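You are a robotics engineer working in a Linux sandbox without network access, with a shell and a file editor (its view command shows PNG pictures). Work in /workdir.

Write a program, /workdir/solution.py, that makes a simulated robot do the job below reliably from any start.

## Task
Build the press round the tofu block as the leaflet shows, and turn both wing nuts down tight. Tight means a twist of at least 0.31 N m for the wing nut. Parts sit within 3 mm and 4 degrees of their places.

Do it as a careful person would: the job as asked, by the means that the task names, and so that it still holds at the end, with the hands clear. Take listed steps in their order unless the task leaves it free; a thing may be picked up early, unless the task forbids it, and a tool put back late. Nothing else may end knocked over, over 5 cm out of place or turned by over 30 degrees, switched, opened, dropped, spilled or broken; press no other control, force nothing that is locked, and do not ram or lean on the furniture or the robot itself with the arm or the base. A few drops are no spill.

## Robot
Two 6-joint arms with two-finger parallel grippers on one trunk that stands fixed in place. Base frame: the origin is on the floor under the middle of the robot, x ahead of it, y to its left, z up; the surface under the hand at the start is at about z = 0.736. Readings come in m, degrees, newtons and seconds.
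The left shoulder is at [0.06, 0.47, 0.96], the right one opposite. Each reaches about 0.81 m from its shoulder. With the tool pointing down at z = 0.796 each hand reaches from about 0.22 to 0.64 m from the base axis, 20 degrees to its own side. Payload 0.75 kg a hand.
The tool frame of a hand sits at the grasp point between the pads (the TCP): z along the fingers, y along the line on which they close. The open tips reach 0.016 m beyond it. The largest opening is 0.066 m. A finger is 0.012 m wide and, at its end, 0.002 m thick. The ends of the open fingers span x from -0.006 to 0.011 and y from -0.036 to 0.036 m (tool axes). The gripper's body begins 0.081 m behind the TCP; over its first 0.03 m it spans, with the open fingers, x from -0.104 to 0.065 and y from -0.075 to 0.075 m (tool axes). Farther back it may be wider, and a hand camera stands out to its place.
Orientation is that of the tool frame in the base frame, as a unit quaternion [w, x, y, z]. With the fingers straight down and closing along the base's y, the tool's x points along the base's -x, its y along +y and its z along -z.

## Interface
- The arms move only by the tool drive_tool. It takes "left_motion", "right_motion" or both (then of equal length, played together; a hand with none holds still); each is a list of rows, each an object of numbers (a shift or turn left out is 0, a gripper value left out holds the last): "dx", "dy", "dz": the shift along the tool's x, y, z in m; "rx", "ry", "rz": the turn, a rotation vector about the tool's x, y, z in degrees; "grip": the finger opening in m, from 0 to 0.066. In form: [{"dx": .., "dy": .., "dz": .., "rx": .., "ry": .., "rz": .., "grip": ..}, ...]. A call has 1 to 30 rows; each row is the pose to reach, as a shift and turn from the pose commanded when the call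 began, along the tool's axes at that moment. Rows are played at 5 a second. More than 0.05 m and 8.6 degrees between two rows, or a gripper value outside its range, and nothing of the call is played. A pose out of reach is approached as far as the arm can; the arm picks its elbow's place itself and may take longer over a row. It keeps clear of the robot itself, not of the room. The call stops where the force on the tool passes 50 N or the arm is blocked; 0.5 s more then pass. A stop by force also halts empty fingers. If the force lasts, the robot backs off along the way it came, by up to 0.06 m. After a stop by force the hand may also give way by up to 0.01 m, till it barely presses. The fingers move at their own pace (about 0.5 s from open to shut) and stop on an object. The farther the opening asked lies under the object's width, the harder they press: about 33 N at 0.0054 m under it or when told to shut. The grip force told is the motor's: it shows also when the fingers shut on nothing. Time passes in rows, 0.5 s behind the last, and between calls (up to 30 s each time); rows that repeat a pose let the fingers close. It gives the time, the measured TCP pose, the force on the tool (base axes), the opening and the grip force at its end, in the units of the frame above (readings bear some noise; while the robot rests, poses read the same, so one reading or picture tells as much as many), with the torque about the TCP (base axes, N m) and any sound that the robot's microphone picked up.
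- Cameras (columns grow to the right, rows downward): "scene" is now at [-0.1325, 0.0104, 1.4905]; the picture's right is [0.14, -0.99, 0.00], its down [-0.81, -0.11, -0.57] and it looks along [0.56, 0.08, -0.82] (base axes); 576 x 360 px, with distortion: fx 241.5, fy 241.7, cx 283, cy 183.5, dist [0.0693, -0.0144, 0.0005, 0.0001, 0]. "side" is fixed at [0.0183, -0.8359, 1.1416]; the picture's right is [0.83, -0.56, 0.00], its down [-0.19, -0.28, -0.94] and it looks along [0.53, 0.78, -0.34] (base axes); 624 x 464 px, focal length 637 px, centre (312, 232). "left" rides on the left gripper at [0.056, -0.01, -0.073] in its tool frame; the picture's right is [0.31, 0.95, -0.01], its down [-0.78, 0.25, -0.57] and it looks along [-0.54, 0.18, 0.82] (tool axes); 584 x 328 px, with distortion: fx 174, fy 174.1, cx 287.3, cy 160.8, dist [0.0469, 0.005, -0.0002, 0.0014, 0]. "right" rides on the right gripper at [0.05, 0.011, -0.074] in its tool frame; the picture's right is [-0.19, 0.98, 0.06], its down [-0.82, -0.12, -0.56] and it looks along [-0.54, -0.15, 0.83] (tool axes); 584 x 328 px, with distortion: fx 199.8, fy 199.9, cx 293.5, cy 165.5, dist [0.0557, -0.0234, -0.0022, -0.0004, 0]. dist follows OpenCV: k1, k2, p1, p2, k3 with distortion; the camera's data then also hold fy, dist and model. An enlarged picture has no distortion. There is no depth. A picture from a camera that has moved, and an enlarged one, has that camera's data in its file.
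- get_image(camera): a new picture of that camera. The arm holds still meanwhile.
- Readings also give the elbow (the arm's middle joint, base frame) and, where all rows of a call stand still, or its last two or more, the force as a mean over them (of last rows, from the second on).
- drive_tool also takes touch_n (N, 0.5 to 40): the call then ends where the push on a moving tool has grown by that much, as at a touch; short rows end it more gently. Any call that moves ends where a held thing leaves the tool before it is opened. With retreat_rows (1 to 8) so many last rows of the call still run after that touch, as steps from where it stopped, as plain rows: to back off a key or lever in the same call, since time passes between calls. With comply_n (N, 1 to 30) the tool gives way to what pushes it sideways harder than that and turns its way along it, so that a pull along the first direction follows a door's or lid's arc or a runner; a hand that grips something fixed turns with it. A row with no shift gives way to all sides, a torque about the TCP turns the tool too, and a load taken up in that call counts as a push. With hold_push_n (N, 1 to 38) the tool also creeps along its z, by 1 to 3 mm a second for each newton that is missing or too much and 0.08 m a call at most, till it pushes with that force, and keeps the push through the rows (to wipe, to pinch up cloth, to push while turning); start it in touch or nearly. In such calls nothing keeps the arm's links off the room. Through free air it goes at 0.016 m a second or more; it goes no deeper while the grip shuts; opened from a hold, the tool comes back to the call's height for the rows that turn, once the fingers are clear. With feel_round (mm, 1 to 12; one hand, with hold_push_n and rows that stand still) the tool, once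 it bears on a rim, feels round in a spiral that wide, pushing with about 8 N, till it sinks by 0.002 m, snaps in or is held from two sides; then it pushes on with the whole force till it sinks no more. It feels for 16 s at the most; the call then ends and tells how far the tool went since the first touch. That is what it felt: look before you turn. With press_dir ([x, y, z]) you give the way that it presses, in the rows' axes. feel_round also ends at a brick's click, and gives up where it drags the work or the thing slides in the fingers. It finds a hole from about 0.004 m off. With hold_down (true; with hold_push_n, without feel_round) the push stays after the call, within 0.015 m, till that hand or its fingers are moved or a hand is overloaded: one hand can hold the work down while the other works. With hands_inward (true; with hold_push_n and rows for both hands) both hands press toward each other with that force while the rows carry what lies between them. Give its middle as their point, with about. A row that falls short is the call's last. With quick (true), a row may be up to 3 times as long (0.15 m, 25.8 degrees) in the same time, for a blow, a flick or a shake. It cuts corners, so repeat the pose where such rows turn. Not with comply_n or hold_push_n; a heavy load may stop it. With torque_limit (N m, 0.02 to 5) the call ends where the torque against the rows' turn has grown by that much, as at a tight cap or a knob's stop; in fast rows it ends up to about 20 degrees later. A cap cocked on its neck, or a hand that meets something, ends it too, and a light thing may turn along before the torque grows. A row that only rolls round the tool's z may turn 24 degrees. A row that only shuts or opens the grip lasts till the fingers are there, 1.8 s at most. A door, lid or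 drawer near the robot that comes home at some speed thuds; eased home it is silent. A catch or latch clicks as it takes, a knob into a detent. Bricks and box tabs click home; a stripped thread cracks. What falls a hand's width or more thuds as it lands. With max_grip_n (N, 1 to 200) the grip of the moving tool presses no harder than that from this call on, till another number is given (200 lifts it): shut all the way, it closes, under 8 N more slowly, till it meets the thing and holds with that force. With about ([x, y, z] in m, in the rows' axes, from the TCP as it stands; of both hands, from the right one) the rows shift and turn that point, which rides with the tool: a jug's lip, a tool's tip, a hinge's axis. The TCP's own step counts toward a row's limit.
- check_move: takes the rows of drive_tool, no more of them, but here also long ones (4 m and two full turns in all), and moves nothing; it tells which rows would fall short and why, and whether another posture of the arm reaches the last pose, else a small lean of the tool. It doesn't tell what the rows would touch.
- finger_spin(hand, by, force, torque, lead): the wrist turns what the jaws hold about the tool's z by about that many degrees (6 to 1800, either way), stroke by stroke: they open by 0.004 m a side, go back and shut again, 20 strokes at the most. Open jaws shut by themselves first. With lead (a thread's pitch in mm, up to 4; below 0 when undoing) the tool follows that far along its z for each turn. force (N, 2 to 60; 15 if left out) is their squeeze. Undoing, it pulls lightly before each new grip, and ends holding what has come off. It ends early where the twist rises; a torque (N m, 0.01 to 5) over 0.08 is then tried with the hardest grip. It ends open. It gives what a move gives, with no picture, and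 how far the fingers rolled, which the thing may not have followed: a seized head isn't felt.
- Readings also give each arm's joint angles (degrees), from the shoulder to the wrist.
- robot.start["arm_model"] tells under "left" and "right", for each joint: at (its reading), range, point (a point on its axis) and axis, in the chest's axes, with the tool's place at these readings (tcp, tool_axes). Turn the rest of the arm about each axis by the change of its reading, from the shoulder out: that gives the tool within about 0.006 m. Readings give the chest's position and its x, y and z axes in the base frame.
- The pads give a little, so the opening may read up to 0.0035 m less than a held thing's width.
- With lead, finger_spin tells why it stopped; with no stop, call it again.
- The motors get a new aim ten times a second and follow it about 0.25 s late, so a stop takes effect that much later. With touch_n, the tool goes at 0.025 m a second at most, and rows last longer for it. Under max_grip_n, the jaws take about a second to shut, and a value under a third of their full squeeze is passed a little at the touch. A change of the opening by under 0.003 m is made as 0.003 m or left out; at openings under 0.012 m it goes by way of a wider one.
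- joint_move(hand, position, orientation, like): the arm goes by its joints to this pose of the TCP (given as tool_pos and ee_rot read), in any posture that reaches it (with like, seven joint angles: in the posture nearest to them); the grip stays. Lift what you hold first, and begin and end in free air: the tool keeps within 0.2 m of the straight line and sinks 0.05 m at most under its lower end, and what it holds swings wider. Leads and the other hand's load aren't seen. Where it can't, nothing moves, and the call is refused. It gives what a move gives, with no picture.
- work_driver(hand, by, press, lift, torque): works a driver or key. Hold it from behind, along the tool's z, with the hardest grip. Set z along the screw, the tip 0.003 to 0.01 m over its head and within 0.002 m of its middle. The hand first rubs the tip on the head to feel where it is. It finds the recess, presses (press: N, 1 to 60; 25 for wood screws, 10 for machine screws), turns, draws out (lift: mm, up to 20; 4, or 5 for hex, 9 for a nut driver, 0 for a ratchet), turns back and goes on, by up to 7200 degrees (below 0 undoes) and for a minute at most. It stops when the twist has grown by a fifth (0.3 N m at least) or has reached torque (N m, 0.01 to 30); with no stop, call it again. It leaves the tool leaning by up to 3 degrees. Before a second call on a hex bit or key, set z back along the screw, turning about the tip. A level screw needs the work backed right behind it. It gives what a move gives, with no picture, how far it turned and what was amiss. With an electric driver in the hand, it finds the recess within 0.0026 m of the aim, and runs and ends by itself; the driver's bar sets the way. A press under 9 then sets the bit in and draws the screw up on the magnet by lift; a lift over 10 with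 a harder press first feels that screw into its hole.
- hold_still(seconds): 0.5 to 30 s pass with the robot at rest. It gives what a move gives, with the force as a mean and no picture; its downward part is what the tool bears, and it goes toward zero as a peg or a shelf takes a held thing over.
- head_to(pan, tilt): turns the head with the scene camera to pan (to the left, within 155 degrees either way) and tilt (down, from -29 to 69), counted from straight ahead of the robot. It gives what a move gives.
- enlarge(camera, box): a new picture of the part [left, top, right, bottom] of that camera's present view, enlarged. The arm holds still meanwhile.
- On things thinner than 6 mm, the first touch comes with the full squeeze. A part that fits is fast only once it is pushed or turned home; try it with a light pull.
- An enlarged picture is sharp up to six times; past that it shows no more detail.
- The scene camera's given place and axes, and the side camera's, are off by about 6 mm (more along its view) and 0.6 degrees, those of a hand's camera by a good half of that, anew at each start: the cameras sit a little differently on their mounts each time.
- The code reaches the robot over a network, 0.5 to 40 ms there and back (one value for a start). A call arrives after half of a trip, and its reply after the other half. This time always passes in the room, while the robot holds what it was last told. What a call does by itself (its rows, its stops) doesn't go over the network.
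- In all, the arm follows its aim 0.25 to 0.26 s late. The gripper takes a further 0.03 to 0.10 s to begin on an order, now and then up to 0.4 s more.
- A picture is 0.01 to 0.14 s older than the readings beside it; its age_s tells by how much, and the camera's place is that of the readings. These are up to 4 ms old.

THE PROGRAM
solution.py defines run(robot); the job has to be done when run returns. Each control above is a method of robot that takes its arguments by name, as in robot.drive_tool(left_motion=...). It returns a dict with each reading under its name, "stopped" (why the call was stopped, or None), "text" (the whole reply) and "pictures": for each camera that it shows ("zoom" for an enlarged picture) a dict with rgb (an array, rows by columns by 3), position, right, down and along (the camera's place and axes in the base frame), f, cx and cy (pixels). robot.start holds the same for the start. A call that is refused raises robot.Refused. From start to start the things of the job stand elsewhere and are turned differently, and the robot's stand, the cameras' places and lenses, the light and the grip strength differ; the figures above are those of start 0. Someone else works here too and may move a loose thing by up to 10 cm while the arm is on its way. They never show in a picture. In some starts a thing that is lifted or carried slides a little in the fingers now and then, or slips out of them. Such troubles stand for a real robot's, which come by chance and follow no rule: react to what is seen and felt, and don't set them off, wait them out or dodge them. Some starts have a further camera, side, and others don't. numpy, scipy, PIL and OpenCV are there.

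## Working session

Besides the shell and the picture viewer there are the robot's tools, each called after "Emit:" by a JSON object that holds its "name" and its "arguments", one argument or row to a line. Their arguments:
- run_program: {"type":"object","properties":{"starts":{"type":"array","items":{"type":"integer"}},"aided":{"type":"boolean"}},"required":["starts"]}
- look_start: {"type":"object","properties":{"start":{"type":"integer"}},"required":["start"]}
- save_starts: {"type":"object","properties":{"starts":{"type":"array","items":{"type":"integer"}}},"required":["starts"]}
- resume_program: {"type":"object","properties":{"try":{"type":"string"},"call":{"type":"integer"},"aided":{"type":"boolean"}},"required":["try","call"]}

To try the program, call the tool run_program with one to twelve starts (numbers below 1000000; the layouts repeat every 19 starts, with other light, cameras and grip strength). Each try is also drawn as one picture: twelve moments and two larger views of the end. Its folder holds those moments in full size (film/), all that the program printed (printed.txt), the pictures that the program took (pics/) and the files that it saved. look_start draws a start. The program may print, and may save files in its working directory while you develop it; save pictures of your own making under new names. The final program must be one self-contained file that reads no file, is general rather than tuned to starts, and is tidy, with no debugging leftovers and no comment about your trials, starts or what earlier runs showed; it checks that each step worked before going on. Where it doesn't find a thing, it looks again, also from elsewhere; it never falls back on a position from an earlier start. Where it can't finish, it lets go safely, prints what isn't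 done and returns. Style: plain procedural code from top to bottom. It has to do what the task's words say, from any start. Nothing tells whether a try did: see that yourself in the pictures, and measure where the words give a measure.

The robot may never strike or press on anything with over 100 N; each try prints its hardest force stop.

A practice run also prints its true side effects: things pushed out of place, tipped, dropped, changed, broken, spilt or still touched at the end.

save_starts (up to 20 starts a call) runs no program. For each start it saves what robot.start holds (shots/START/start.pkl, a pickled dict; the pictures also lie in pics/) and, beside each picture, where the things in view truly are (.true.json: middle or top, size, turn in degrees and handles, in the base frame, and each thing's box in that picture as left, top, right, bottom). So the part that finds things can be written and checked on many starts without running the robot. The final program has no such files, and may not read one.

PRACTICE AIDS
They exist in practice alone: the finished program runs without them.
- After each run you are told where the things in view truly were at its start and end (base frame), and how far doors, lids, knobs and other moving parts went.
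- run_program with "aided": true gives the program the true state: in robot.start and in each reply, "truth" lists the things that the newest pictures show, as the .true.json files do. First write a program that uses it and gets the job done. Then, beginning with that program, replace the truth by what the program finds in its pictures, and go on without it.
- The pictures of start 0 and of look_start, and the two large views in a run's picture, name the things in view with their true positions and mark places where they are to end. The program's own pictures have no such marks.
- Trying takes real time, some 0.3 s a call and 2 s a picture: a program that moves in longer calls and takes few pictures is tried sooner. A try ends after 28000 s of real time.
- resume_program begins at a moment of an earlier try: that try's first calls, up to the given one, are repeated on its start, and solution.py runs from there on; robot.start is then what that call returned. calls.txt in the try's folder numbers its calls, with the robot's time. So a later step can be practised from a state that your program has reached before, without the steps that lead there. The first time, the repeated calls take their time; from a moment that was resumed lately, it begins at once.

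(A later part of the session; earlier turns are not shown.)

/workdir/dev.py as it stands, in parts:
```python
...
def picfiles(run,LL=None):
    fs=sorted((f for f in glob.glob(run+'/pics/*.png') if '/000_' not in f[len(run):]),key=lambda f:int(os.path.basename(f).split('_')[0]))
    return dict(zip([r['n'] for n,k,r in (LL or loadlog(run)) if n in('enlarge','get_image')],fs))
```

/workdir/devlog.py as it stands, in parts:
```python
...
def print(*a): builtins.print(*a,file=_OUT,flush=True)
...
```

```bash
cd /workdir && ls && wc -l src/*.py && cat o.sh && ls runs | tail -14
```

```text
ba.py
build.py
cr.py
d1.py
dev.py
devlog.py
ed.py
f.py
fz.py
hs.py
jd.py
jl.py
jr.py
lint.py
lr.py
m.py
mont.py
n.py
nh.py
nl.sh
nq.py
o.sh
p.py
pd.py
pe.py
pics
pl.py
runs
s.py
shots
sim.py
sk.py
solution.py
src
start0
t1.py
t10.py
t11.py
t12.py
t13.py
t14.py
t15.py
t16.py
t17.py
t2.py
t3.py
t4.py
t5.py
t6.py
t7.py
t8.py
t9.py
th.py
tr.py
tt.py
tz.py
which.py
x1.py
x2.py
x3.py
x4.py
zs.py
   104 src/a_geometry.py
   238 src/b_shapes.py
   303 src/c_vision.py
   138 src/d_search.py
    99 src/e_kinematics.py
   213 src/f_motion.py
   425 src/g_look.py
   359 src/h_plan.py
   183 src/i_steps.py
    64 src/j_base.py
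   273 src/k_build.py
   262 src/l_nuts.py
   118 src/n_run.py
  2779 total
# o.sh run_start [from-pattern-call] : condensed out.txt
sed -e 's/views [0-9. ]*hand \[[^]]*\]//' -e 's/  */ /g' -e 's/\[ /[/g' -e 's/\. / /g' -e 's/np.True_/slide/;s/np.False_/carry/;s/array//' runs/$1/out.txt | cut -c1-${W:-170}
037_start77
037_start96
038_start138
038_start152
038_start153
038_start154
038_start155
038_start156
038_start157
038_start158
038_start159
038_start160
038_start171
038_start172
```

```bash
cd /workdir && W=170 ./o.sh 038_start160 | head -120
```

```text
 search wide side [('0.84', ([616., 229., 736.])), ('0.83', array([616., 229., 736.]))]
 search bar [('0.85', ([680., 216., 736.])), ('0.74', array([682., 193., 736.]))]
 review
 near wide side 0.92/483 [618.1 231.3 20 ] [89.9 0 0 ]
 [47] NEAR wide side [616 232 756.] True
 near bar 0.97/484 [684.4 218 9 ] [95.5 0 0 ]
 [61] NEAR bar [684 220 745.] True
 dish [0.61, 0.87, 0.9, 0.89, 0.86, 0.66, 0.63, 0.6, 0.58, 0.52]
 TRUE yaw -105.0
 checkpoint 64
ASIDE narrow side 0.2673688050506607
 [67] look narrow side m 0.96/222 moved [-0.2 0.1 0 0 0 -0.1]
 centre [0 -1 0.3 0 0.1 -0.2] 1.1
 sink 3.3 [-0.8 0.5 3.2 0.5 0.3 -0.2]
 sink 1.1 [-0.5 0.5 1.5 0.6 0.4 -0.2]
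 sink -1.1 [0.7 -1 0.8 0.2 -0 -0.2]
 centre [0.7 -1 0.8 0.2 -0 -0.2] 1.3
 centre [0.1 -0.2 0.5 0.5 0.2 -0.2] 0.2
 pick miss [-0.1 0.2 -0.5 -0.5 -0.2 0.2] opening 11.2 of 12.021262871134002
 opened 37.1
 review narrow side 0.70 [0 0 0.] LOST dish 0.82 [-4 0 0.]
 near narrow side 0.98/413 [452.7 262.3 10 ] [83.5 0 0 ]
 [95] NEAR narrow side [452 264 746.] True
 [101] look base m 0.95/426 moved [-0 0.1 0 0 0 0 ]
 [106] look base m 0.95/306 moved [0.6 1.7 0 0 0 -0.5]
[1 -0.3 4.2 0 -0.4 -0.3]
[-1.4 -0.5 3.2 -0.2 -0.2 0.6]
 [116] look base m 0.96/281 moved [-3.5 -0.5 0 0 0 -1.8]
 TRUE yaw -92.0
 checkpoint 117
 INSPECT
PLAN dish 4.5 right at [-69 23 7.] tilt 8 lean -24 w3 o13 (slide, ([-169.3, 158.6, 0 , 0 , 0 , 15 ]))
 [125] look dish m 0.89/175 moved [2.6 -0.5 0 0 0 0.6]
 centre [0.8 1.2 1.7 -0 -0.1 0.2] 1.5
 centre [0.3 0.3 1.9 -0.4 0.1 0.2] 0.3
 sink 4.4 [-1 -0.5 4 -0.2 0.4 -0.3]
 sink 2.2 [0.1 -0.6 3.7 -0.3 0.1 -0.2]
 sink 0.0 [0.6 -0.4 3.6 -0.3 -0.1 -0.1]
 centre [0.6 -0.4 3.6 -0.3 -0.1 -0.1] 0.8
 centre [1.8 0 1.9 0.1 -0.3 -0.3] 1.9
 centre [-0.2 0.2 2 0.1 0.5 -0.4] 0.4
 sink 8.1 [1 0.8 10.3 0 0.1 0 ]
 sink 5.9 [1 0.7 10.3 -0 0 -0 ]
 centre [1 0.7 10.3 -0 0 -0 ] 1.2
 centre [0.3 0.2 10.4 -0.2 0.3 -0.2] 0.3
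Trouble: the fingers did not get round the dish.
 review dish 0.81 [-3 -1.2 1.3]
 INSPECT
PLAN dish 3.9 right at [-69 23 6.] tilt 8 lean -24 w3 o13 (slide, ([-169.1, 157.9, 0 , 0 , 0 , 15 ]))
 [149] look dish m 0.88/145 moved [4.5 -0.4 0 0 0 -1.4]
 centre [1 0.5 2.1 0.5 -0.1 0 ] 1.2
 sink 2.4 [-0.3 0.7 4.5 0.3 -0 0 ]
 sink 0.2 [0.6 1.2 4.4 0.3 -0.3 0.1]
 centre [0.6 1.2 4.4 0.3 -0.3 0.1] 1.4
 centre [0.9 1 4.1 0.2 -0.5 0.2] 1.5
 centre [0.7 0.9 4.2 0.1 -0.4 0.2] 1.2
 centre [0.7 0.9 4.2 0.1 -0.4 0.2] 1.2
 centre [0.4 0.7 4.3 0.1 -0.3 0.2] 0.8
 centre [0 -0.2 0.2 -0 -0.1 -0 ] 0.2
 sink 2.4 [0.9 0.1 4.4 0.2 -0.2 -0.2]
 sink 0.2 [1.4 0.1 4.1 0.4 -0.3 0.1]
 centre [1.4 0.1 4.1 0.4 -0.3 0.1] 1.5
 centre [0.5 0.1 4.2 0.5 -0 -0 ] 0.5
Trouble: the fingers did not get round the dish.
 review dish 0.84 [-4.4 1.3 0.4]
 INSPECT
PLAN dish 4.7 right at [-69 23 7.] tilt 8 lean -24 w3 o13 (slide, ([-169.2, 158.5, 0 , 0 , 0 , 15 ]))
 [175] look dish m 0.88/172 moved [3.5 0.3 0 0 0 1.2]
 centre [-0.7 0.1 0.4 -0.1 -0.1 0.1] 0.7
 sink 9.1 [2.5 0.1 10.7 0.4 -0.4 0.1]
 sink 6.9 [1.3 -0.1 11.1 0.2 0.2 0.1]
 centre [1.3 -0.1 11.1 0.2 0.2 0.1] 1.3
 centre [0.6 -0.2 11.1 0.2 0.4 0 ] 0.5
 centre [-1.2 -0.4 -1.1 -0.2 0.4 -0.1] 1.4
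 sink 8.7 [1.4 0.5 10.9 -0 -0.3 0.3]
 sink 6.5 [1.5 0.5 10.7 0.1 -0.3 -0.2]
 centre [1.5 0.5 10.7 0.1 -0.3 -0.2] 1.6
 centre [1.1 0.5 10.8 0.2 0 -0.4] 1.2
 centre [1.1 0.4 10.8 0.2 -0 -0.3] 1.2
Trouble: the fingers did not get round the dish.
 review dish 0.86 [-5.6 -0.9 -3.2]
 INSPECT
PLAN dish 4.8 right at [-69 23 7.] tilt 8 lean -24 w3 o13 (slide, ([-168 , 158.9, 0 , 0 , 0 , 15 ]))
 [197] look dish m 0.91/148 moved [4.9 1.6 0 0 0 0.4]
 centre [1.5 -0.8 2.3 -0.1 -0.3 -0.3] 1.8
 centre [0.5 -1.1 1.8 0 0.1 -0.7] 1.3
 sink 2.1 [-0.2 -0.5 3.2 0 0.1 -0 ]
 sink -0.1 [0.5 -0.1 3.2 0.1 -0.1 -0 ]
 centre [0.5 -0.1 3.2 0.1 -0.1 -0 ] 0.6
 centre [-0.4 0.3 0.2 0.2 0.5 -0.2] 0.7
 sink 4.6 [-0.5 -0 3.9 0.2 0.2 0.2]
 sink 2.4 [-0.1 0.7 3.2 0.4 0.1 0.1]
 sink 0.2 [0.9 1.2 3 0.4 0 0.2]
 sink -2.0 [0.8 1.1 3 0.4 0.1 0.1]
 centre [0.8 1.1 3 0.4 0.1 0.1] 1.5
 centre [0.3 -0.2 3.5 -0.1 0.4 0.2] 0.3
 pick miss [-0.3 0.2 -3.5 0.1 -0.4 -0.2] opening 2.9 of 2.91
 opened 28.6
 review tofu 1.00 [-7.3 5.8 0.6] dish 0.89 [-7.2 4.6 1 ]
PLAN tofu 0.0 left at [0 0 12.] tilt -12 lean -0 w50 o66 
 [225] look tofu m 0.95/176 moved [-0.3 0.2 0 0 0 0 ]
 centre [0.6 0.4 -0.7 0.1 -0.4 0.2] 0.9
 sink 1.0 [-0.8 0.1 0.9 0.3 0.1 -0 ]
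 centre [-0.8 0.1 0.9 0.3 0.1 -0 ] 0.8
 grip 43.49999999999999 3.7
 grip 43.49999999999999 4.7
 grip 43.49999999999999 4.3
 grip 43.49999999999999 4.3
 grip 41.8 7.3
 grip 41.8 7.2
 grip 41.8 7.4
 pick miss [0.8 -0.1 -0.9 -0.3 -0.1 0 ] opening 41.8 of 50.08859529639168
 [240] look tofu m 0.91/189 moved [-0.4 -0.1 -0.2 0 -0.1 -0.1]
 aim (0, 0, 26, 0) 0.0
 [243] look tofu m 0.88/188 moved [0.1 -0.1 0 0 -0.2 0.1]
 centre [0.6 -0.4 1.5 -0.2 -0.4 -0 ] 1.0
 [246] look tofu m 0.87/186 moved [-0.1 0.1 -0 -0.1 -0.1 -0.2]
 [246] look tofu m 0.87/185 moved [-0.1 0.1 -0 -0.1 -0.1 -0.2]
 [246] look tofu m 0.48/157 moved [0.8 5.3 -0.9 7 -0.8 4.6]
 [246] look tofu m 0.52/140 moved [-0.2 4.7 0.6 -1.2 -0.4 -0.7]
```

```bash
cd /workdir && W=150 ./o.sh 038_start160 | sed -n 121,300p | grep -v -E '^ (centre|sink|grip)' | head -130
```

```text
 [251] look tofu m 0.80/188 moved [-0 0 0 0.1 -0.1 -0 ]
 [251] look tofu m 0.80/188 moved [-0 0 0 0.1 -0.1 -0.1]
 [251] look tofu m 0.44/133 moved [0.8 5.3 -0.8 7.3 -1.3 4.9]
 [251] look tofu m 0.50/140 moved [-0.1 4.3 0.5 -1 -0.9 -0.7]
 opened 65.8
 [260] look tofu m 0.94/179 moved [-0.6 1.3 0.1 -0.1 0.1 -0.3]
 PLACED tofu [-0.3 1.3 -0.2 -0 -0.5 -0.3]
 TRUE yaw -92.0 t 1.4
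 checkpoint 261
 INSPECT t 0.94 [-0.7 1.4 -0.2]
ADJUST tofu 0.0 right at [0 0 12.] tilt 0 lean 0 w50 o66
 [267] look tofu m 1.00/156 moved [-0.3 -0.1 0 0 0 0 ]
 pick miss [0.2 0.2 -0.2 -0.2 -0.2 0.2] opening 41.8 of 50.08859529639168
 [281] look tofu m 0.90/150 moved [1.3 -1.3 0.3 -0.5 -0.6 -0.1]
 opened 65.8
 [292] look tofu m 1.00/168 moved [1.2 0.2 -0.7 0.5 -1.5 0.5]
 PLACED tofu [1.9 0.3 -0 -0.1 -1.8 0.1]
 INSPECT t 0.93 [1.4 0.4 0.1]
PLAN narrow side 1.0 left at [-80 0 14.] tilt 0 lean 24 w11 o19 
 [298] look narrow side m 0.99/261 moved [-0.2 -0 0 0 0 0.1]
 pick miss [0.6 -0.1 1.5 0.1 -0.4 -0.1] opening 10.6 of 11.269933941688128
 [308] look narrow side m 1.00/243 moved [-0.3 -0.3 -0.2 -0.1 -0.2 0 ]
 aim (0, 34.65, 22, 0) 0.0
 [312] look narrow side m 0.91/194 moved [-0.9 -0.2 0.4 0 -0.4 0.1]
 [315] look narrow side m 0.93/192 moved [0 -0.1 -0 0.1 -0.2 -0 ]
 [323] look narrow side m 0.92/192 moved [0 -0.1 0 0.3 -0.3 0.1]
 opened 22.4
 [338] look narrow side m 0.96/210 moved [-0.7 0.8 -0.5 0.6 0.4 0.6]
 PLACED narrow side [0.1 1 -0 0.4 -0.5 0.6]
 TRUE yaw -92.0 t 1.0 ns 0.8
 checkpoint 339
 INSPECT t 0.97 [1 0.5 0.1] ns 0.99 [0.1 1 0.3]
PLAN narrow side 1.3 left at [80 -0 13.] tilt 0 lean 12 w11 o19 
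 [345] look narrow side m 0.99/267 moved [-0.1 -0.1 0 0 0 0 ]
 pick miss [-0.4 0.6 0.4 0.3 -0.6 0.3] opening 10.6 of 11.269933941688128
 [354] look narrow side m 0.99/248 moved [0.4 -0.1 -0.1 0.2 0.3 -0.1]
 aim (0, -34.65, 22, 0) 0.46887274456976297
 [357] look narrow side m 0.99/245 moved [-0.2 -0.3 0.5 -0.2 -0.3 -0.2]
 [360] look narrow side m 0.95/212 moved [-0.1 -0 -0 0.1 -0 0.1]
 [368] look narrow side m 0.88/151 moved [-0.2 0 0.6 -0.1 0.2 -0.2]
 [368] look narrow side m 0.87/151 moved [-0.2 -0.1 0.6 -0 0.1 -0.2]
 [368] look narrow side m 0.66/124 moved [5.6 -1.4 -6.9 1 -0.9 0.4]
 [368] look narrow side m 0.61/166 moved [0.2 -0 -0.5 0.4 5.9 -0.3]
 opened 22.599999999999998
 [380] look narrow side m 0.93/124 moved [0.6 -0.1 -1.5 0.1 -1.4 0.1]
 PLACED narrow side [0.3 0.1 -0 -0.3 -0.3 0.1]
 TRUE yaw -92.0 t 1.0 ns 0.8 ns 0.4
 checkpoint 381
 INSPECT t 0.96 [1 0.5 0 ] ns 1.00 [0.1 1 0.3] ns 0.96 [0.2 -0 0.2]
PLAN wide end 1.1 right at [-47 0 26.] tilt 0 lean 0 w12 o38 
 [387] look wide end m 0.95/163 moved [-0.1 0.3 0 0 0 -0.1]
 pick miss [-0.5 0.1 -0.6 -0.2 -0.1 -0.2] opening 11.2 of 12.021262871134002
 [397] look wide end m 0.98/86 moved [1.7 -1.7 0.1 0.4 -0.1 1.1]
 aim (-67, 0, 22, 90) 0.0
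 [401] look wide end m 0.88/102 moved [-0.4 0.2 0 -0.1 -0.4 -0.3]
 [404] look wide end m 0.92/99 moved [0.2 0.1 -0.8 -0.2 0.1 0.1]
 [420] look wide end m 0.88/90 moved [0 0.1 -0.4 0.5 -0.2 0 ]
 opened 37.1
 [425] look wide end m 0.90/161 moved [-0.4 -0.8 0.3 -0.1 -0.6 -0.2]
 PLACED wide end [-0.1 -0.1 -0.3 -0.1 -0.2 -0.2]
 TRUE yaw -92.0 t 2.2 ns 0.4 ns 0.4 we 1.0
 checkpoint 426
 INSPECT t 0.97 [1.3 1.4 -0.2] ns 0.99 [-0.3 -0.1 -0.3] ns 0.90 [0.3 -0.2 -0.1] wd 0.90 [-0.1 -0.2 -0.2]
ADJUST tofu 0.4 right at [0 0 18.] tilt 0 lean 0 w50 o66
 [431] look tofu m 0.99/137 moved [-0.1 0 0 0 0 -0 ]
 pick miss [0.1 0.3 -3.4 0.3 0.2 0.1] opening 42.2 of 50.08859529639168
 [448] look tofu m 0.40/155 moved [0.2 0.3 -0.5 0.2 -0 0.5]
 [448] look tofu m 0.89/154 moved [4.3 0.2 -0.4 0 -1.3 0.6]
```

```bash
cd /workdir && cat src/k_build.py
```

```text
# ---------------------------------------------------------------- building the press

# In the leaflet's order: a part's places on the base (x, y, z in mm, and its turn), how far above them it starts to
# engage, and the boards that it has to line up with.
STEPS = {"tofu": ([(0, 0, BED, 0)], 0, ()),
         "narrow side": ([(0, y, DECK, 0) for y in (0.35 - SIDE_Y, SIDE_Y - 0.35)], 0, ()),
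         "wide end": ([(x, 0, DECK, 90) for x in (-END_X, END_X)], 20, ("narrow side",)),
         "wide side": ([(0, y, DECK + 20, 0) for y in (-SIDE_Y, SIDE_Y)], 20, ("wide end",)),
         "narrow end": ([(x, 0, DECK + 40, 90) for x in (-END_X, END_X)], 20, ("wide side",)),
         "plate": ([(0, 0, BED + TOFU, 0)], 18, ("wide side", "narrow end")),
         "bar": ([(0, 0, BED + TOFU + PLATE, 0)], 40, ()),
         "collar": ([(x, 0, BED + TOFU + PLATE + BAR, 0) for x in (-ROD_X, ROD_X)], 22, ()),
         "nut": ([(x, 0, BED + TOFU + PLATE + BAR + COLLAR, 90) for x in (-ROD_X, ROD_X)], 12, ())}
TOLERANCES = {"tofu": 1.6 * MM, "narrow side": 1.3 * MM, "wide end": 2 * MM, "plate": 1.5 * MM}


def free_places(cell, kind):
    return [place for place in STEPS[kind][0] if all(part["place"] != place for part in cell["built"])]


def place_pose(cell, place):
    return cell["base"]["pose"] @ level_pose(np.array(place[:3]) * cell["size"], place[3] * DEG)


def seat_pose(cell, kind, place):
    """Where a part is lowered. This follows the boards that are there; the first boards land clear of the bed."""
    seat = shift(outward(cell, place) * 2.3 * MM * (kind == "narrow side")) @ place_pose(cell, place)
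    posts = carry_points(cell["base"]["pose"], np.array(box_corners((-END_X, -SIDE_Y, 0), (END_X, SIDE_Y, 0))[::2])
                         * cell["size"]) * [1, 1, 0] + Z * seat[2, 3]
    rates, moves = [], []
    for board in (part for part in cell["built"] if part["kind"] in STEPS[kind][2]):
        own = place_pose(cell, board["place"])
        motion = twist(offset_from(board["pose"], own), own[:3, 3])
        for post in posts:
            on_board, on_seat = (abs(carry_points(inverse(pose), post)[1]) < 5 * MM for pose in (own, seat))
            if on_board and (on_seat or kind == "plate"):
                rates.append(np.c_[X, Y, np.cross(Z, post - seat[:3, 3])][:2])
                moves.append((carry_points(motion, post) - post)[:2])
    if rates:
        x, y, yaw = np.linalg.lstsq(np.concatenate(rates), np.concatenate(moves))[0]
        seat = twist(np.r_[x, y, 0, 0, 0, yaw], seat[:3, 3]) @ seat
    return seat


def aims_for(cell, kind):
    """The ways in which a part may be put into a free place, each with a cost."""
    turns = [turn(Z * yaw * DEG) for yaw in range(0, 360, 90 if kind == "collar" else 180)]
    return [dict(place=place, turn=yaw, pose=place_pose(cell, place) @ yaw, hover=approach(cell, kind, place)[0, 2])
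            for place in free_places(cell, kind) for yaw in turns]


def outward(cell, place):
    return cell["base"]["pose"][:3, :3] @ unit(np.r_[place[:2], 0])


def approach(cell, kind, place):
    """The shifts from a seat at which a part stops on its way in. The lowest boards come down wide of the tofu."""
    entry = STEPS[kind][1]
    stops = [(52, 9), (entry + 10, 4)] if place[2] == DECK else [(entry + 18, 0), (entry + 9, 0)]
    return np.array(stops + [(entry + 3, 0)]) @ [Z, outward(cell, place)] * cell["size"]


def lower_into(cell, arm, pose, height):
    """Lowers the load to that height over the pose. Where it catches, it is rubbed round, lifted and tried again.

    A wide end is only tried straight, as rubbing would roll the loose boards under it over.
    """
    goal, ends = pose @ inverse(arm["hold"]), load_ends(arm)
    aim, radius = goal, 0 if arm["held"]["kind"] == "wide end" else 1.2 * MM
    for way in [0 * X] * 3 + [X, -X, Y, -Y, 0 * X] * (radius > 0):
        caught = sink(cell, arm, aim, ends, height + 0.5 * MM)
        if caught < height + 2.5 * MM:
            return True
        steer(cell, arm, goal, ends, 0, radius)
        print('      rub', difference(goal, hand_pose(arm)) / U6)
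        if height_over(arm, goal, ends) > caught - 1.5 * MM:
            aim = shift(way * radius) @ goal
            line_up(cell, arm, shift(Z * (caught + 2.5 * MM)) @ aim, ends, 0.8 * MM, False)
    return False


def best_aim(cell, arm, width):
    part = arm["held"]
    aims = aims_for(cell, part["kind"])
    costs = place_costs(cell, arm, part, aims, inverse(arm["hold"])[None], width)[:, 0]
    if not np.isfinite(costs.min()):
        raise Failed(f"the {part['kind']} sits badly in the fingers")
    if part["kind"] == "nut":
        costs += [0.5 * joints_for(arm, aim["pose"] @ inverse(arm["hold"]))[5] for aim in aims]
    print('   aim', aims[costs.argmin()]['place'], costs.min())
    return aims[costs.argmin()]


def bring_over(cell, arm, aim, stops):
    """Takes the load to one stop over its seat after the other, by sight."""
    for stop in stops:
        check_load(cell, arm)
        seat = seat_pose(cell, arm["held"]["kind"], aim["place"]) @ aim["turn"]
        line_up(cell, arm, shift(stop) @ seat @ inverse(arm["hold"]), load_ends(arm),
                0.7 * MM + 0.15 * length(stop - stops[-1]))
    return seat


def press_view(cell):
    return scene_view(cell, carry_points(cell["base"]["pose"], 1.1 * cell["base"]["shape"]["corners"]))


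def check_seat(cell, arm, part):
    """Checks that the part sits down in its place. Where the hand's camera doubts that, the head's one decides."""
    seen = look(cell, arm, part, np.r_[[1.5 * MM] * 3, 2 * DEG, DEG, DEG], part["pose"][:3, :3])
    seat = turned_like(place_pose(cell, part["place"]), part["pose"])
    offset = difference(seat, part["pose"])
    print('   PLACED', part["kind"], offset / U6)
    if seen and carry_points(part["pose"], part_ends(part))[:, 2].max() < seat[2, 3] + 3 * MM and length(offset[:3]) < 0.015:
        part["pose"] = twist(offset * [1, 1, 0, 0, 0, 1], seat[:3, 3]) @ seat
        return
    park(cell)
    doubted, part["pose"] = part["pose"], seat
    if not refit(cell, [press_view(cell)], [part], MM, DEG) or part["match"] < 0.85 or astray(cell, part) > 2.5 * MM:
        part["pose"] = doubted
        raise Failed(f"the {part['kind']} does not sit down in its place")


def settle(cell, arm, place):
    """Slides the load, which rests on its seat, exactly into its place and lets go."""
    part = arm["held"]
    if part["kind"] in TOLERANCES and see_load(cell, arm):
        goal = turned_like(place_pose(cell, place), part["pose"]) @ inverse(arm["hold"])
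        if abs(level_misses(arm, goal, load_ends(arm))).max() > 3.5 * MM:
            step_to(cell, arm, goal, load_ends(arm), False)
        centre(cell, arm, goal, load_ends(arm), 0.45 * TOLERANCES[part["kind"]], 1)
    let_go(cell, arm, 0.055)
    part["place"] = place
    check_seat(cell, arm, part)


def seat_part(cell, arm, aim, seat):
    """Lowers the load into the seat, draws it to the true place once it has engaged, and sets it down there.

    What the tofu bears is let go just before it touches, so that it doesn't drag the tofu along.
    """
    kind = arm["held"]["kind"]
    if STEPS[kind][2]:
        if not lower_into(cell, arm, seat, 5.5 * MM):
            return False
        seat = place_pose(cell, aim["place"]) @ aim["turn"]
        centre(cell, arm, seat @ inverse(arm["hold"]), load_ends(arm), 1.2 * MM, 0.5)
    if not lower_into(cell, arm, seat, 2 * MM * (kind in ("plate", "bar", "collar"))):
        return False
    settle(cell, arm, aim["place"])
    return True


def put_in(cell, arm, grip):
    part = arm["held"]
    aim = best_aim(cell, arm, grip["width"])
    stops = approach(cell, part["kind"], aim["place"])
    travel(cell, arm, joints_for(arm, shift(stops[0]) @ aim["pose"] @ inverse(arm["hold"])))
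    for _ in range(3 if part["kind"] == "nut" else 2):
        seat = bring_over(cell, arm, aim, stops[1:])
        if start_nut(cell, arm, aim) if part["kind"] == "nut" else seat_part(cell, arm, aim, seat):
            cell["built"].append(part)
            return
    raise Failed(f"the {part['kind']} does not go into its place")


def astray(cell, part, ends=1.0):
    """How far a built part is from its place, at that share of the way from its middle to its farther end."""
    seat, points = turned_like(place_pose(cell, part["place"]), part["pose"]), ends * part_ends(part)
    return np.linalg.norm(carry_points(part["pose"], points) - carry_points(seat, points), axis=1).max()


def unbuild(cell, part):
    """Counts the part and all that rests on it as not built. Tells whether that can be, which a nut on top forbids."""
    later = list(STEPS)[list(STEPS).index(part["kind"]) + 1:]
    on_top = [other for other in cell["built"] if other["kind"] in later
              and (part["kind"] != "collar" or other["place"][0] == part["place"][0])]
    free = all(other["kind"] != "nut" for other in on_top)
    cell["built"] = [other for other in cell["built"] if not (free and among(other, on_top + [part]))]
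    return free


def measure_press(cell):
    """Measures the press part by part. Gives the views by which it did."""
    views, press = [press_view(cell)], press_parts(cell)
    if not refit_press(cell, views):
        raise Failed("the press is not where it was")
    freedoms = [sliding(part, 0.7 * MM, 0.6 * DEG) for part in press if not covered(cell, part)]
    freedoms.append(freedom(frame_parts(cell), cell["base"]["pose"][:3, 3], [0.7 * MM, 0.7 * MM, 0, 0, 0, 0.3 * DEG]))
    fit(views, press, freedoms, loose_parts(cell))
    return views


def inspect(cell):
    """Measures the press with the arms away. A part that has left its place is looked for."""
    park(cell)
    views = measure_press(cell)
    for part in [part for part in cell["built"][::-1] if part["match"] < 0.8 and part["seen"] > 40
                 and not covered(cell, part)]:
        faint = part["match"] < 0.5 and part["kind"] != "nut"
        print('  DOUBT', part['kind'], part['match'], part['seen'])
        if not refit(cell, views, [part], 2 * MM, 1.5 * DEG) and faint and unbuild(cell, part):
            forget_part(cell, part)
            raise Failed(f"the {part['kind']} has left its place")


def best_grip(cell, part, which):
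    """The best plan for taking the part where it is by a grip with that property."""
    grips, plans = grips_on(cell, part), []
    for arm in cell["arms"]:
        options = pick_options(cell, arm, part, subset(grips, grips[which]))
        plans += [dict(cost=cost, arm=arm, grip=subset(options, 0)) for cost in options["cost"][:1]]
    return cheapest(plans)


def straighten(cell):
    """Measures the press, and sets right the lowest parts for as long as nothing holds them in their places.

    If the tofu has shifted under the upper boards, these are taken off again, once.
    """
    for lap in range(4):
        inspect(cell)
        print('  INSPECT', *['%s %.2f %s' % (p['kind'][::7], p['match'], (offset_from(p['pose'], place_pose(cell, p['place'])) / U6)[[0, 1, 5]]) for p in cell['built']])
        if 5 < len(cell["built"]) < 10 and astray(cell, cell["built"][0]) > 2.9 * MM and not cell["rebuilt"]:
            cell.update(rebuilt=True, built=cell["built"][:5])
            clear_press(cell)
        count = len(cell["built"])
        movable = cell["built"][:3 if count < 5 else int(count == 5)] + cell["built"][9:] * (count == 10)
        strays = [part for part in movable if astray(cell, part) > TOLERANCES[part["kind"]] * (1 + 0.2 * lap)]
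        plan = best_grip(cell, strays[0], "placing") if strays else dict(cost=np.inf)
        if not np.isfinite(plan["cost"]):
            return
        print('ADJUST', strays[0]['kind'], '%.1f' % plan['cost'], plan['arm']['side'], gd(plan['grip']))
        take_hold(cell, plan["arm"], strays[0], plan["grip"], grip_force(cell, strays[0]))
        settle(cell, plan["arm"], strays[0]["place"])


def clear_press(cell):
    """Takes off whatever lies on the press without being in a place, from the top down."""
    for part in sorted(loose_parts(cell), key=lambda part: -centre_of(part)[2]):
        if centre_of(part)[2] > TABLE + DECK * MM and gaps(part["shape"], [part["pose"]], press_parts(cell))[0] < 0.025:
            plan = best_grip(cell, part, "balanced")
            if not np.isfinite(plan["cost"]):
                raise Failed(f"the {part['kind']} can't be taken off the press")
            print('CLEAR', part['kind'], '%.1f' % plan['cost'], plan['arm']['side'], gd(plan['grip']))
            pick_up(cell, plan["arm"], part, plan["grip"])
            put_away(cell, plan["arm"], part["pose"])


def build_in(cell, kind):
    clear_press(cell)
    straighten(cell)
    park(cell)
    cell["press view"] = press_view(cell)
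    for _ in range(7):
        aims = aims_for(cell, kind)
        plan = cheapest(plan_transfer(cell, part, aims) for part in loose_parts(cell) if part["kind"] == kind)
        if not np.isfinite(plan["cost"]):
            raise Failed(f"no {kind} is found where a hand can take it")
        print('PLAN', plan['part']['kind'], '%.1f' % plan['cost'], plan['arm']['side'], gd(plan['grip']) if 'grip' in plan else 'DRAG', (plan['slide'], difference(plan['part']['pose'], plan['spot']) / U6) if 'spot' in plan else '')
        if "drag" in plan:
            drag(cell, plan)
        elif "spot" in plan:
            stage(cell, plan)
        elif fallen(plan["part"]):
            stage(cell, dict(plan, spot=plan["part"]["pose"], slide=False))
        else:
            pick_up(cell, plan["arm"], plan["part"], plan["grip"])
            put_in(cell, plan["arm"], plan["grip"])
            return
    raise Failed(f"the {kind} could not be brought within reach")
```

```bash
cd /workdir && grep -n 'ADJUST tofu 0.4' runs/038_start160/out.txt; W=150 ./o.sh 038_start160 | awk '/ADJUST tofu 0.4/{f=1} f' | head -90; python - <<'E'
import dev
f=dev.picfiles('038_start160')
for c in range(426,475):
    if c in f: print(c,f[c])
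E
```

```text
275:ADJUST tofu 0.4 right at [ 0.  0. 18.] tilt 0 lean 0 w50 o66
333:ADJUST tofu 0.4 right at [ 0.  0. 18.] tilt 0 lean 0 w50 o66
ADJUST tofu 0.4 right at [0 0 18.] tilt 0 lean 0 w50 o66
 [431] look tofu m 0.99/137 moved [-0.1 0 0 0 0 -0 ]
 centre [-0.5 1 -0.2 -0.1 -0 0.1] 1.1
 sink 1.3 [-0.7 -0.8 3.3 -0.6 0.1 -0 ]
 sink -0.9 [-0.6 -0.6 3.3 -0.5 0.1 -0 ]
 centre [-0.6 -0.6 3.3 -0.5 0.1 -0 ] 1.0
 centre [-0.8 -0.4 -1.3 -0 -0.2 0.2] 1.0
 sink 2.5 [-0.3 -0.4 3.4 -0.4 -0.2 -0.1]
 sink 0.3 [-0.1 -0.3 3.4 -0.3 -0.2 -0.1]
 centre [-0.1 -0.3 3.4 -0.3 -0.2 -0.1] 0.4
 grip 44.6 3.9
 grip 44.6 3.6
 grip 44.5 3.8
 grip 44.5 3.4
 grip 43.2 5.5
 grip 42.2 6.6
 grip 42.2 6.7
 pick miss [0.1 0.3 -3.4 0.3 0.2 0.1] opening 42.2 of 50.08859529639168
 [448] look tofu m 0.40/155 moved [0.2 0.3 -0.5 0.2 -0 0.5]
 [448] look tofu m 0.89/154 moved [4.3 0.2 -0.4 0 -1.3 0.6]
 centre [1.1 -0.7 -1.3 -0.5 0.1 0.2] 1.6
 centre [-0.6 -0.7 -1.9 -0.4 0.5 0 ] 1.4
 centre [-1.1 -1.1 -2.1 -0.6 0.7 -0 ] 2.2
 centre [-0.7 -0.2 -2.1 -0.3 0.6 -0.1] 1.3
 centre [0.5 1.5 -2.6 0.1 0.1 0.1] 1.6
 centre [0.3 1.2 -2.6 -0.1 -0.1 0 ] 1.2
 centre [-0.3 0.5 -2.8 -0.4 -0 0.1] 0.4
 opened 63.7
 [460] look tofu m 1.00/132 moved [-0.4 -0.6 2.4 0.4 -0 0.2]
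 PLACED tofu [-0.7 -0.1 -0.4 0 -0 0.2]
 DOUBT narrow side 0.3767089481026876 94
 INSPECT t 0.98 [-0.9 -0.1 0.2] ns 1.00 [0.2 1.3 0.5] ns 0.95 [7.4 -0.9 -4.9] wd 0.94 [1.3 0.2 -1.4]
ADJUST narrow side 0.8 left at [80 -0 14.] tilt 0 lean 0 w11 o19
 [465] look narrow side m 0.95/151 moved [0 -0 0 0 0 0.1]
 centre [0.4 -0.6 0.8 -0.3 -0.1 0.1] 0.8
 sink 4.6 [-1.1 1.1 1.6 0.2 0.3 -0.1]
 sink 0.5 [-1.1 1.8 -3.2 0.5 0.3 -0.2]
 centre [-1.1 1.8 -3.2 0.5 0.3 -0.2] 2.3
 centre [0.4 -0.2 -3.3 -0.1 -0.1 -0.1] 0.5
 centre [-0.3 1 -0.5 0 -0 0.1] 1.1
 sink 2.3 [-0.4 0.1 1.7 -0 0.1 0.1]
 sink 0.1 [-1.7 2 -3.7 0.5 0.5 0 ]
 centre [-1.7 2 -3.7 0.5 0.5 0 ] 2.9
 centre [0.7 -0.8 -3.4 -0.3 -0.1 -0.3] 1.2
 pick miss [-0.7 0.8 3.4 0.3 0.1 0.3] opening 10.6 of 11.269933941688128
 [480] look narrow side m 0.88/140 moved [0.1 -0.2 0.4 0.2 0 0 ]
 centre [0.5 1.5 0.1 -0.1 0.1 0.1] 1.6
 centre [0.4 1.5 0.1 -0 0.1 0 ] 1.6
 centre [0.4 1.3 0.2 -0.3 0 0.1] 1.4
 centre [0.5 1.2 0.2 -0.5 0.3 0.4] 1.8
 centre [0.4 0.4 0.2 -0.7 0.3 0 ] 0.3
 opened 19.4
 [491] look narrow side m 0.79/136 moved [0.8 0.3 -1.2 0.7 -0.3 -0.1]
 [491] look narrow side m 0.79/136 moved [0.9 0.3 -1.2 0.7 -0.3 -0.1]
 [491] look narrow side m 0.51/72 moved [-3.4 0.5 -3.2 2.7 17.1 -0.4]
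 [491] look narrow side m 0.69/128 moved [-0.1 -0.4 -3.3 2.3 0.3 -1 ]
 PLACED narrow side [-0 0.7 0.1 -0.1 0 -0.1]
 INSPECT t 0.87 [-0.9 -3.4 -0.6] ns 1.00 [-0.6 1.2 -0.1] ns 0.83 [0.1 0.5 -0.2] wd 0.92 [-0.8 0.5 -0.6]
ADJUST tofu 0.4 right at [0 0 18.] tilt 0 lean 0 w50 o66
 [497] look tofu m 0.97/137 moved [-0.4 0 0 0 0 -0.1]
 centre [1.1 -0.8 -0.5 -0 -0 -0.2] 1.4
 sink 3.2 [0.1 -0.4 3.8 -0.5 0.4 -0.1]
 sink 1.0 [0 -0.5 3.8 -0.6 0.4 0.1]
 sink -1.2 [0.1 -0.3 3.8 -0.5 0.5 0.1]
 centre [0.1 -0.3 3.8 -0.5 0.5 0.1] 0.5
 centre [-0.9 -0.6 -0.5 -0.1 0.2 0.3] 1.3
 sink 1.5 [0 0.2 3.4 -0.2 0.3 0.2]
 sink -0.7 [0.4 0.5 3.3 -0.1 0.1 0.2]
 centre [0.4 0.5 3.3 -0.1 0.1 0.2] 0.8
 grip 44.8 4.9
 grip 44.6 4.3
 grip 44.6 3.9
 grip 44.6 4.3
 grip 42.2 6.6
 grip 42.2 6.9
 grip 42.2 6.5
 pick miss [-0.4 -0.5 -3.3 0.1 -0.1 -0.2] opening 42.2 of 50.08859529639168
 [515] look tofu m 0.41/128 moved [0.1 0.5 -0.3 -0 -0.2 0.5]
 [515] look tofu m 0.89/155 moved [4.7 0.3 -0.1 0 -1.7 0.6]
 centre [3.5 -3.3 -0.3 0.5 -0.8 0 ] 5.0
 centre [-0.6 -1.3 -2.5 1 0.5 -0.2] 1.3
 centre [-0.9 -1.1 -2.9 1 0.5 -0.3] 1.6
 centre [-1 -0.4 -3.3 1.2 0.5 0 ] 1.4
 centre [-1 -0.4 -3.3 1.2 0.5 0 ] 1.4
 centre [-0.4 1.5 -3.1 1.5 -0.2 0.4] 2.6
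 centre [-0.5 1.1 -3.2 1.2 -0.3 0.4] 2.0
 centre [-0.8 0.7 -3.4 0.9 -0.6 0.2] 1.4
 opened 64.19999999999999
 [529] look tofu m 0.67/134 moved [-0.3 -0.3 3.2 0.1 -0.4 0.3]
 [529] look tofu m 0.66/133 moved [-0.4 -0.3 3.5 0.1 0 0.3]Traceback (most recent call last):
  File "<stdin>", line 2, in <module>
  File "/workdir/dev.py", line 34, in picfiles
    return dict(zip([r['n'] for n,k,r in (LL or loadlog(run)) if n in('enlarge','get_image')],fs))
                                                ~~~~~~~^^^^^
  File "/workdir/dev.py", line 5, in loadlog
    with open(f'{run}/log.pkl','rb') as f:
         ~~~~^^^^^^^^^^^^^^^^^^^^^^^
FileNotFoundError: [Errno 2] No such file or directory: '038_start160/log.pkl'
```

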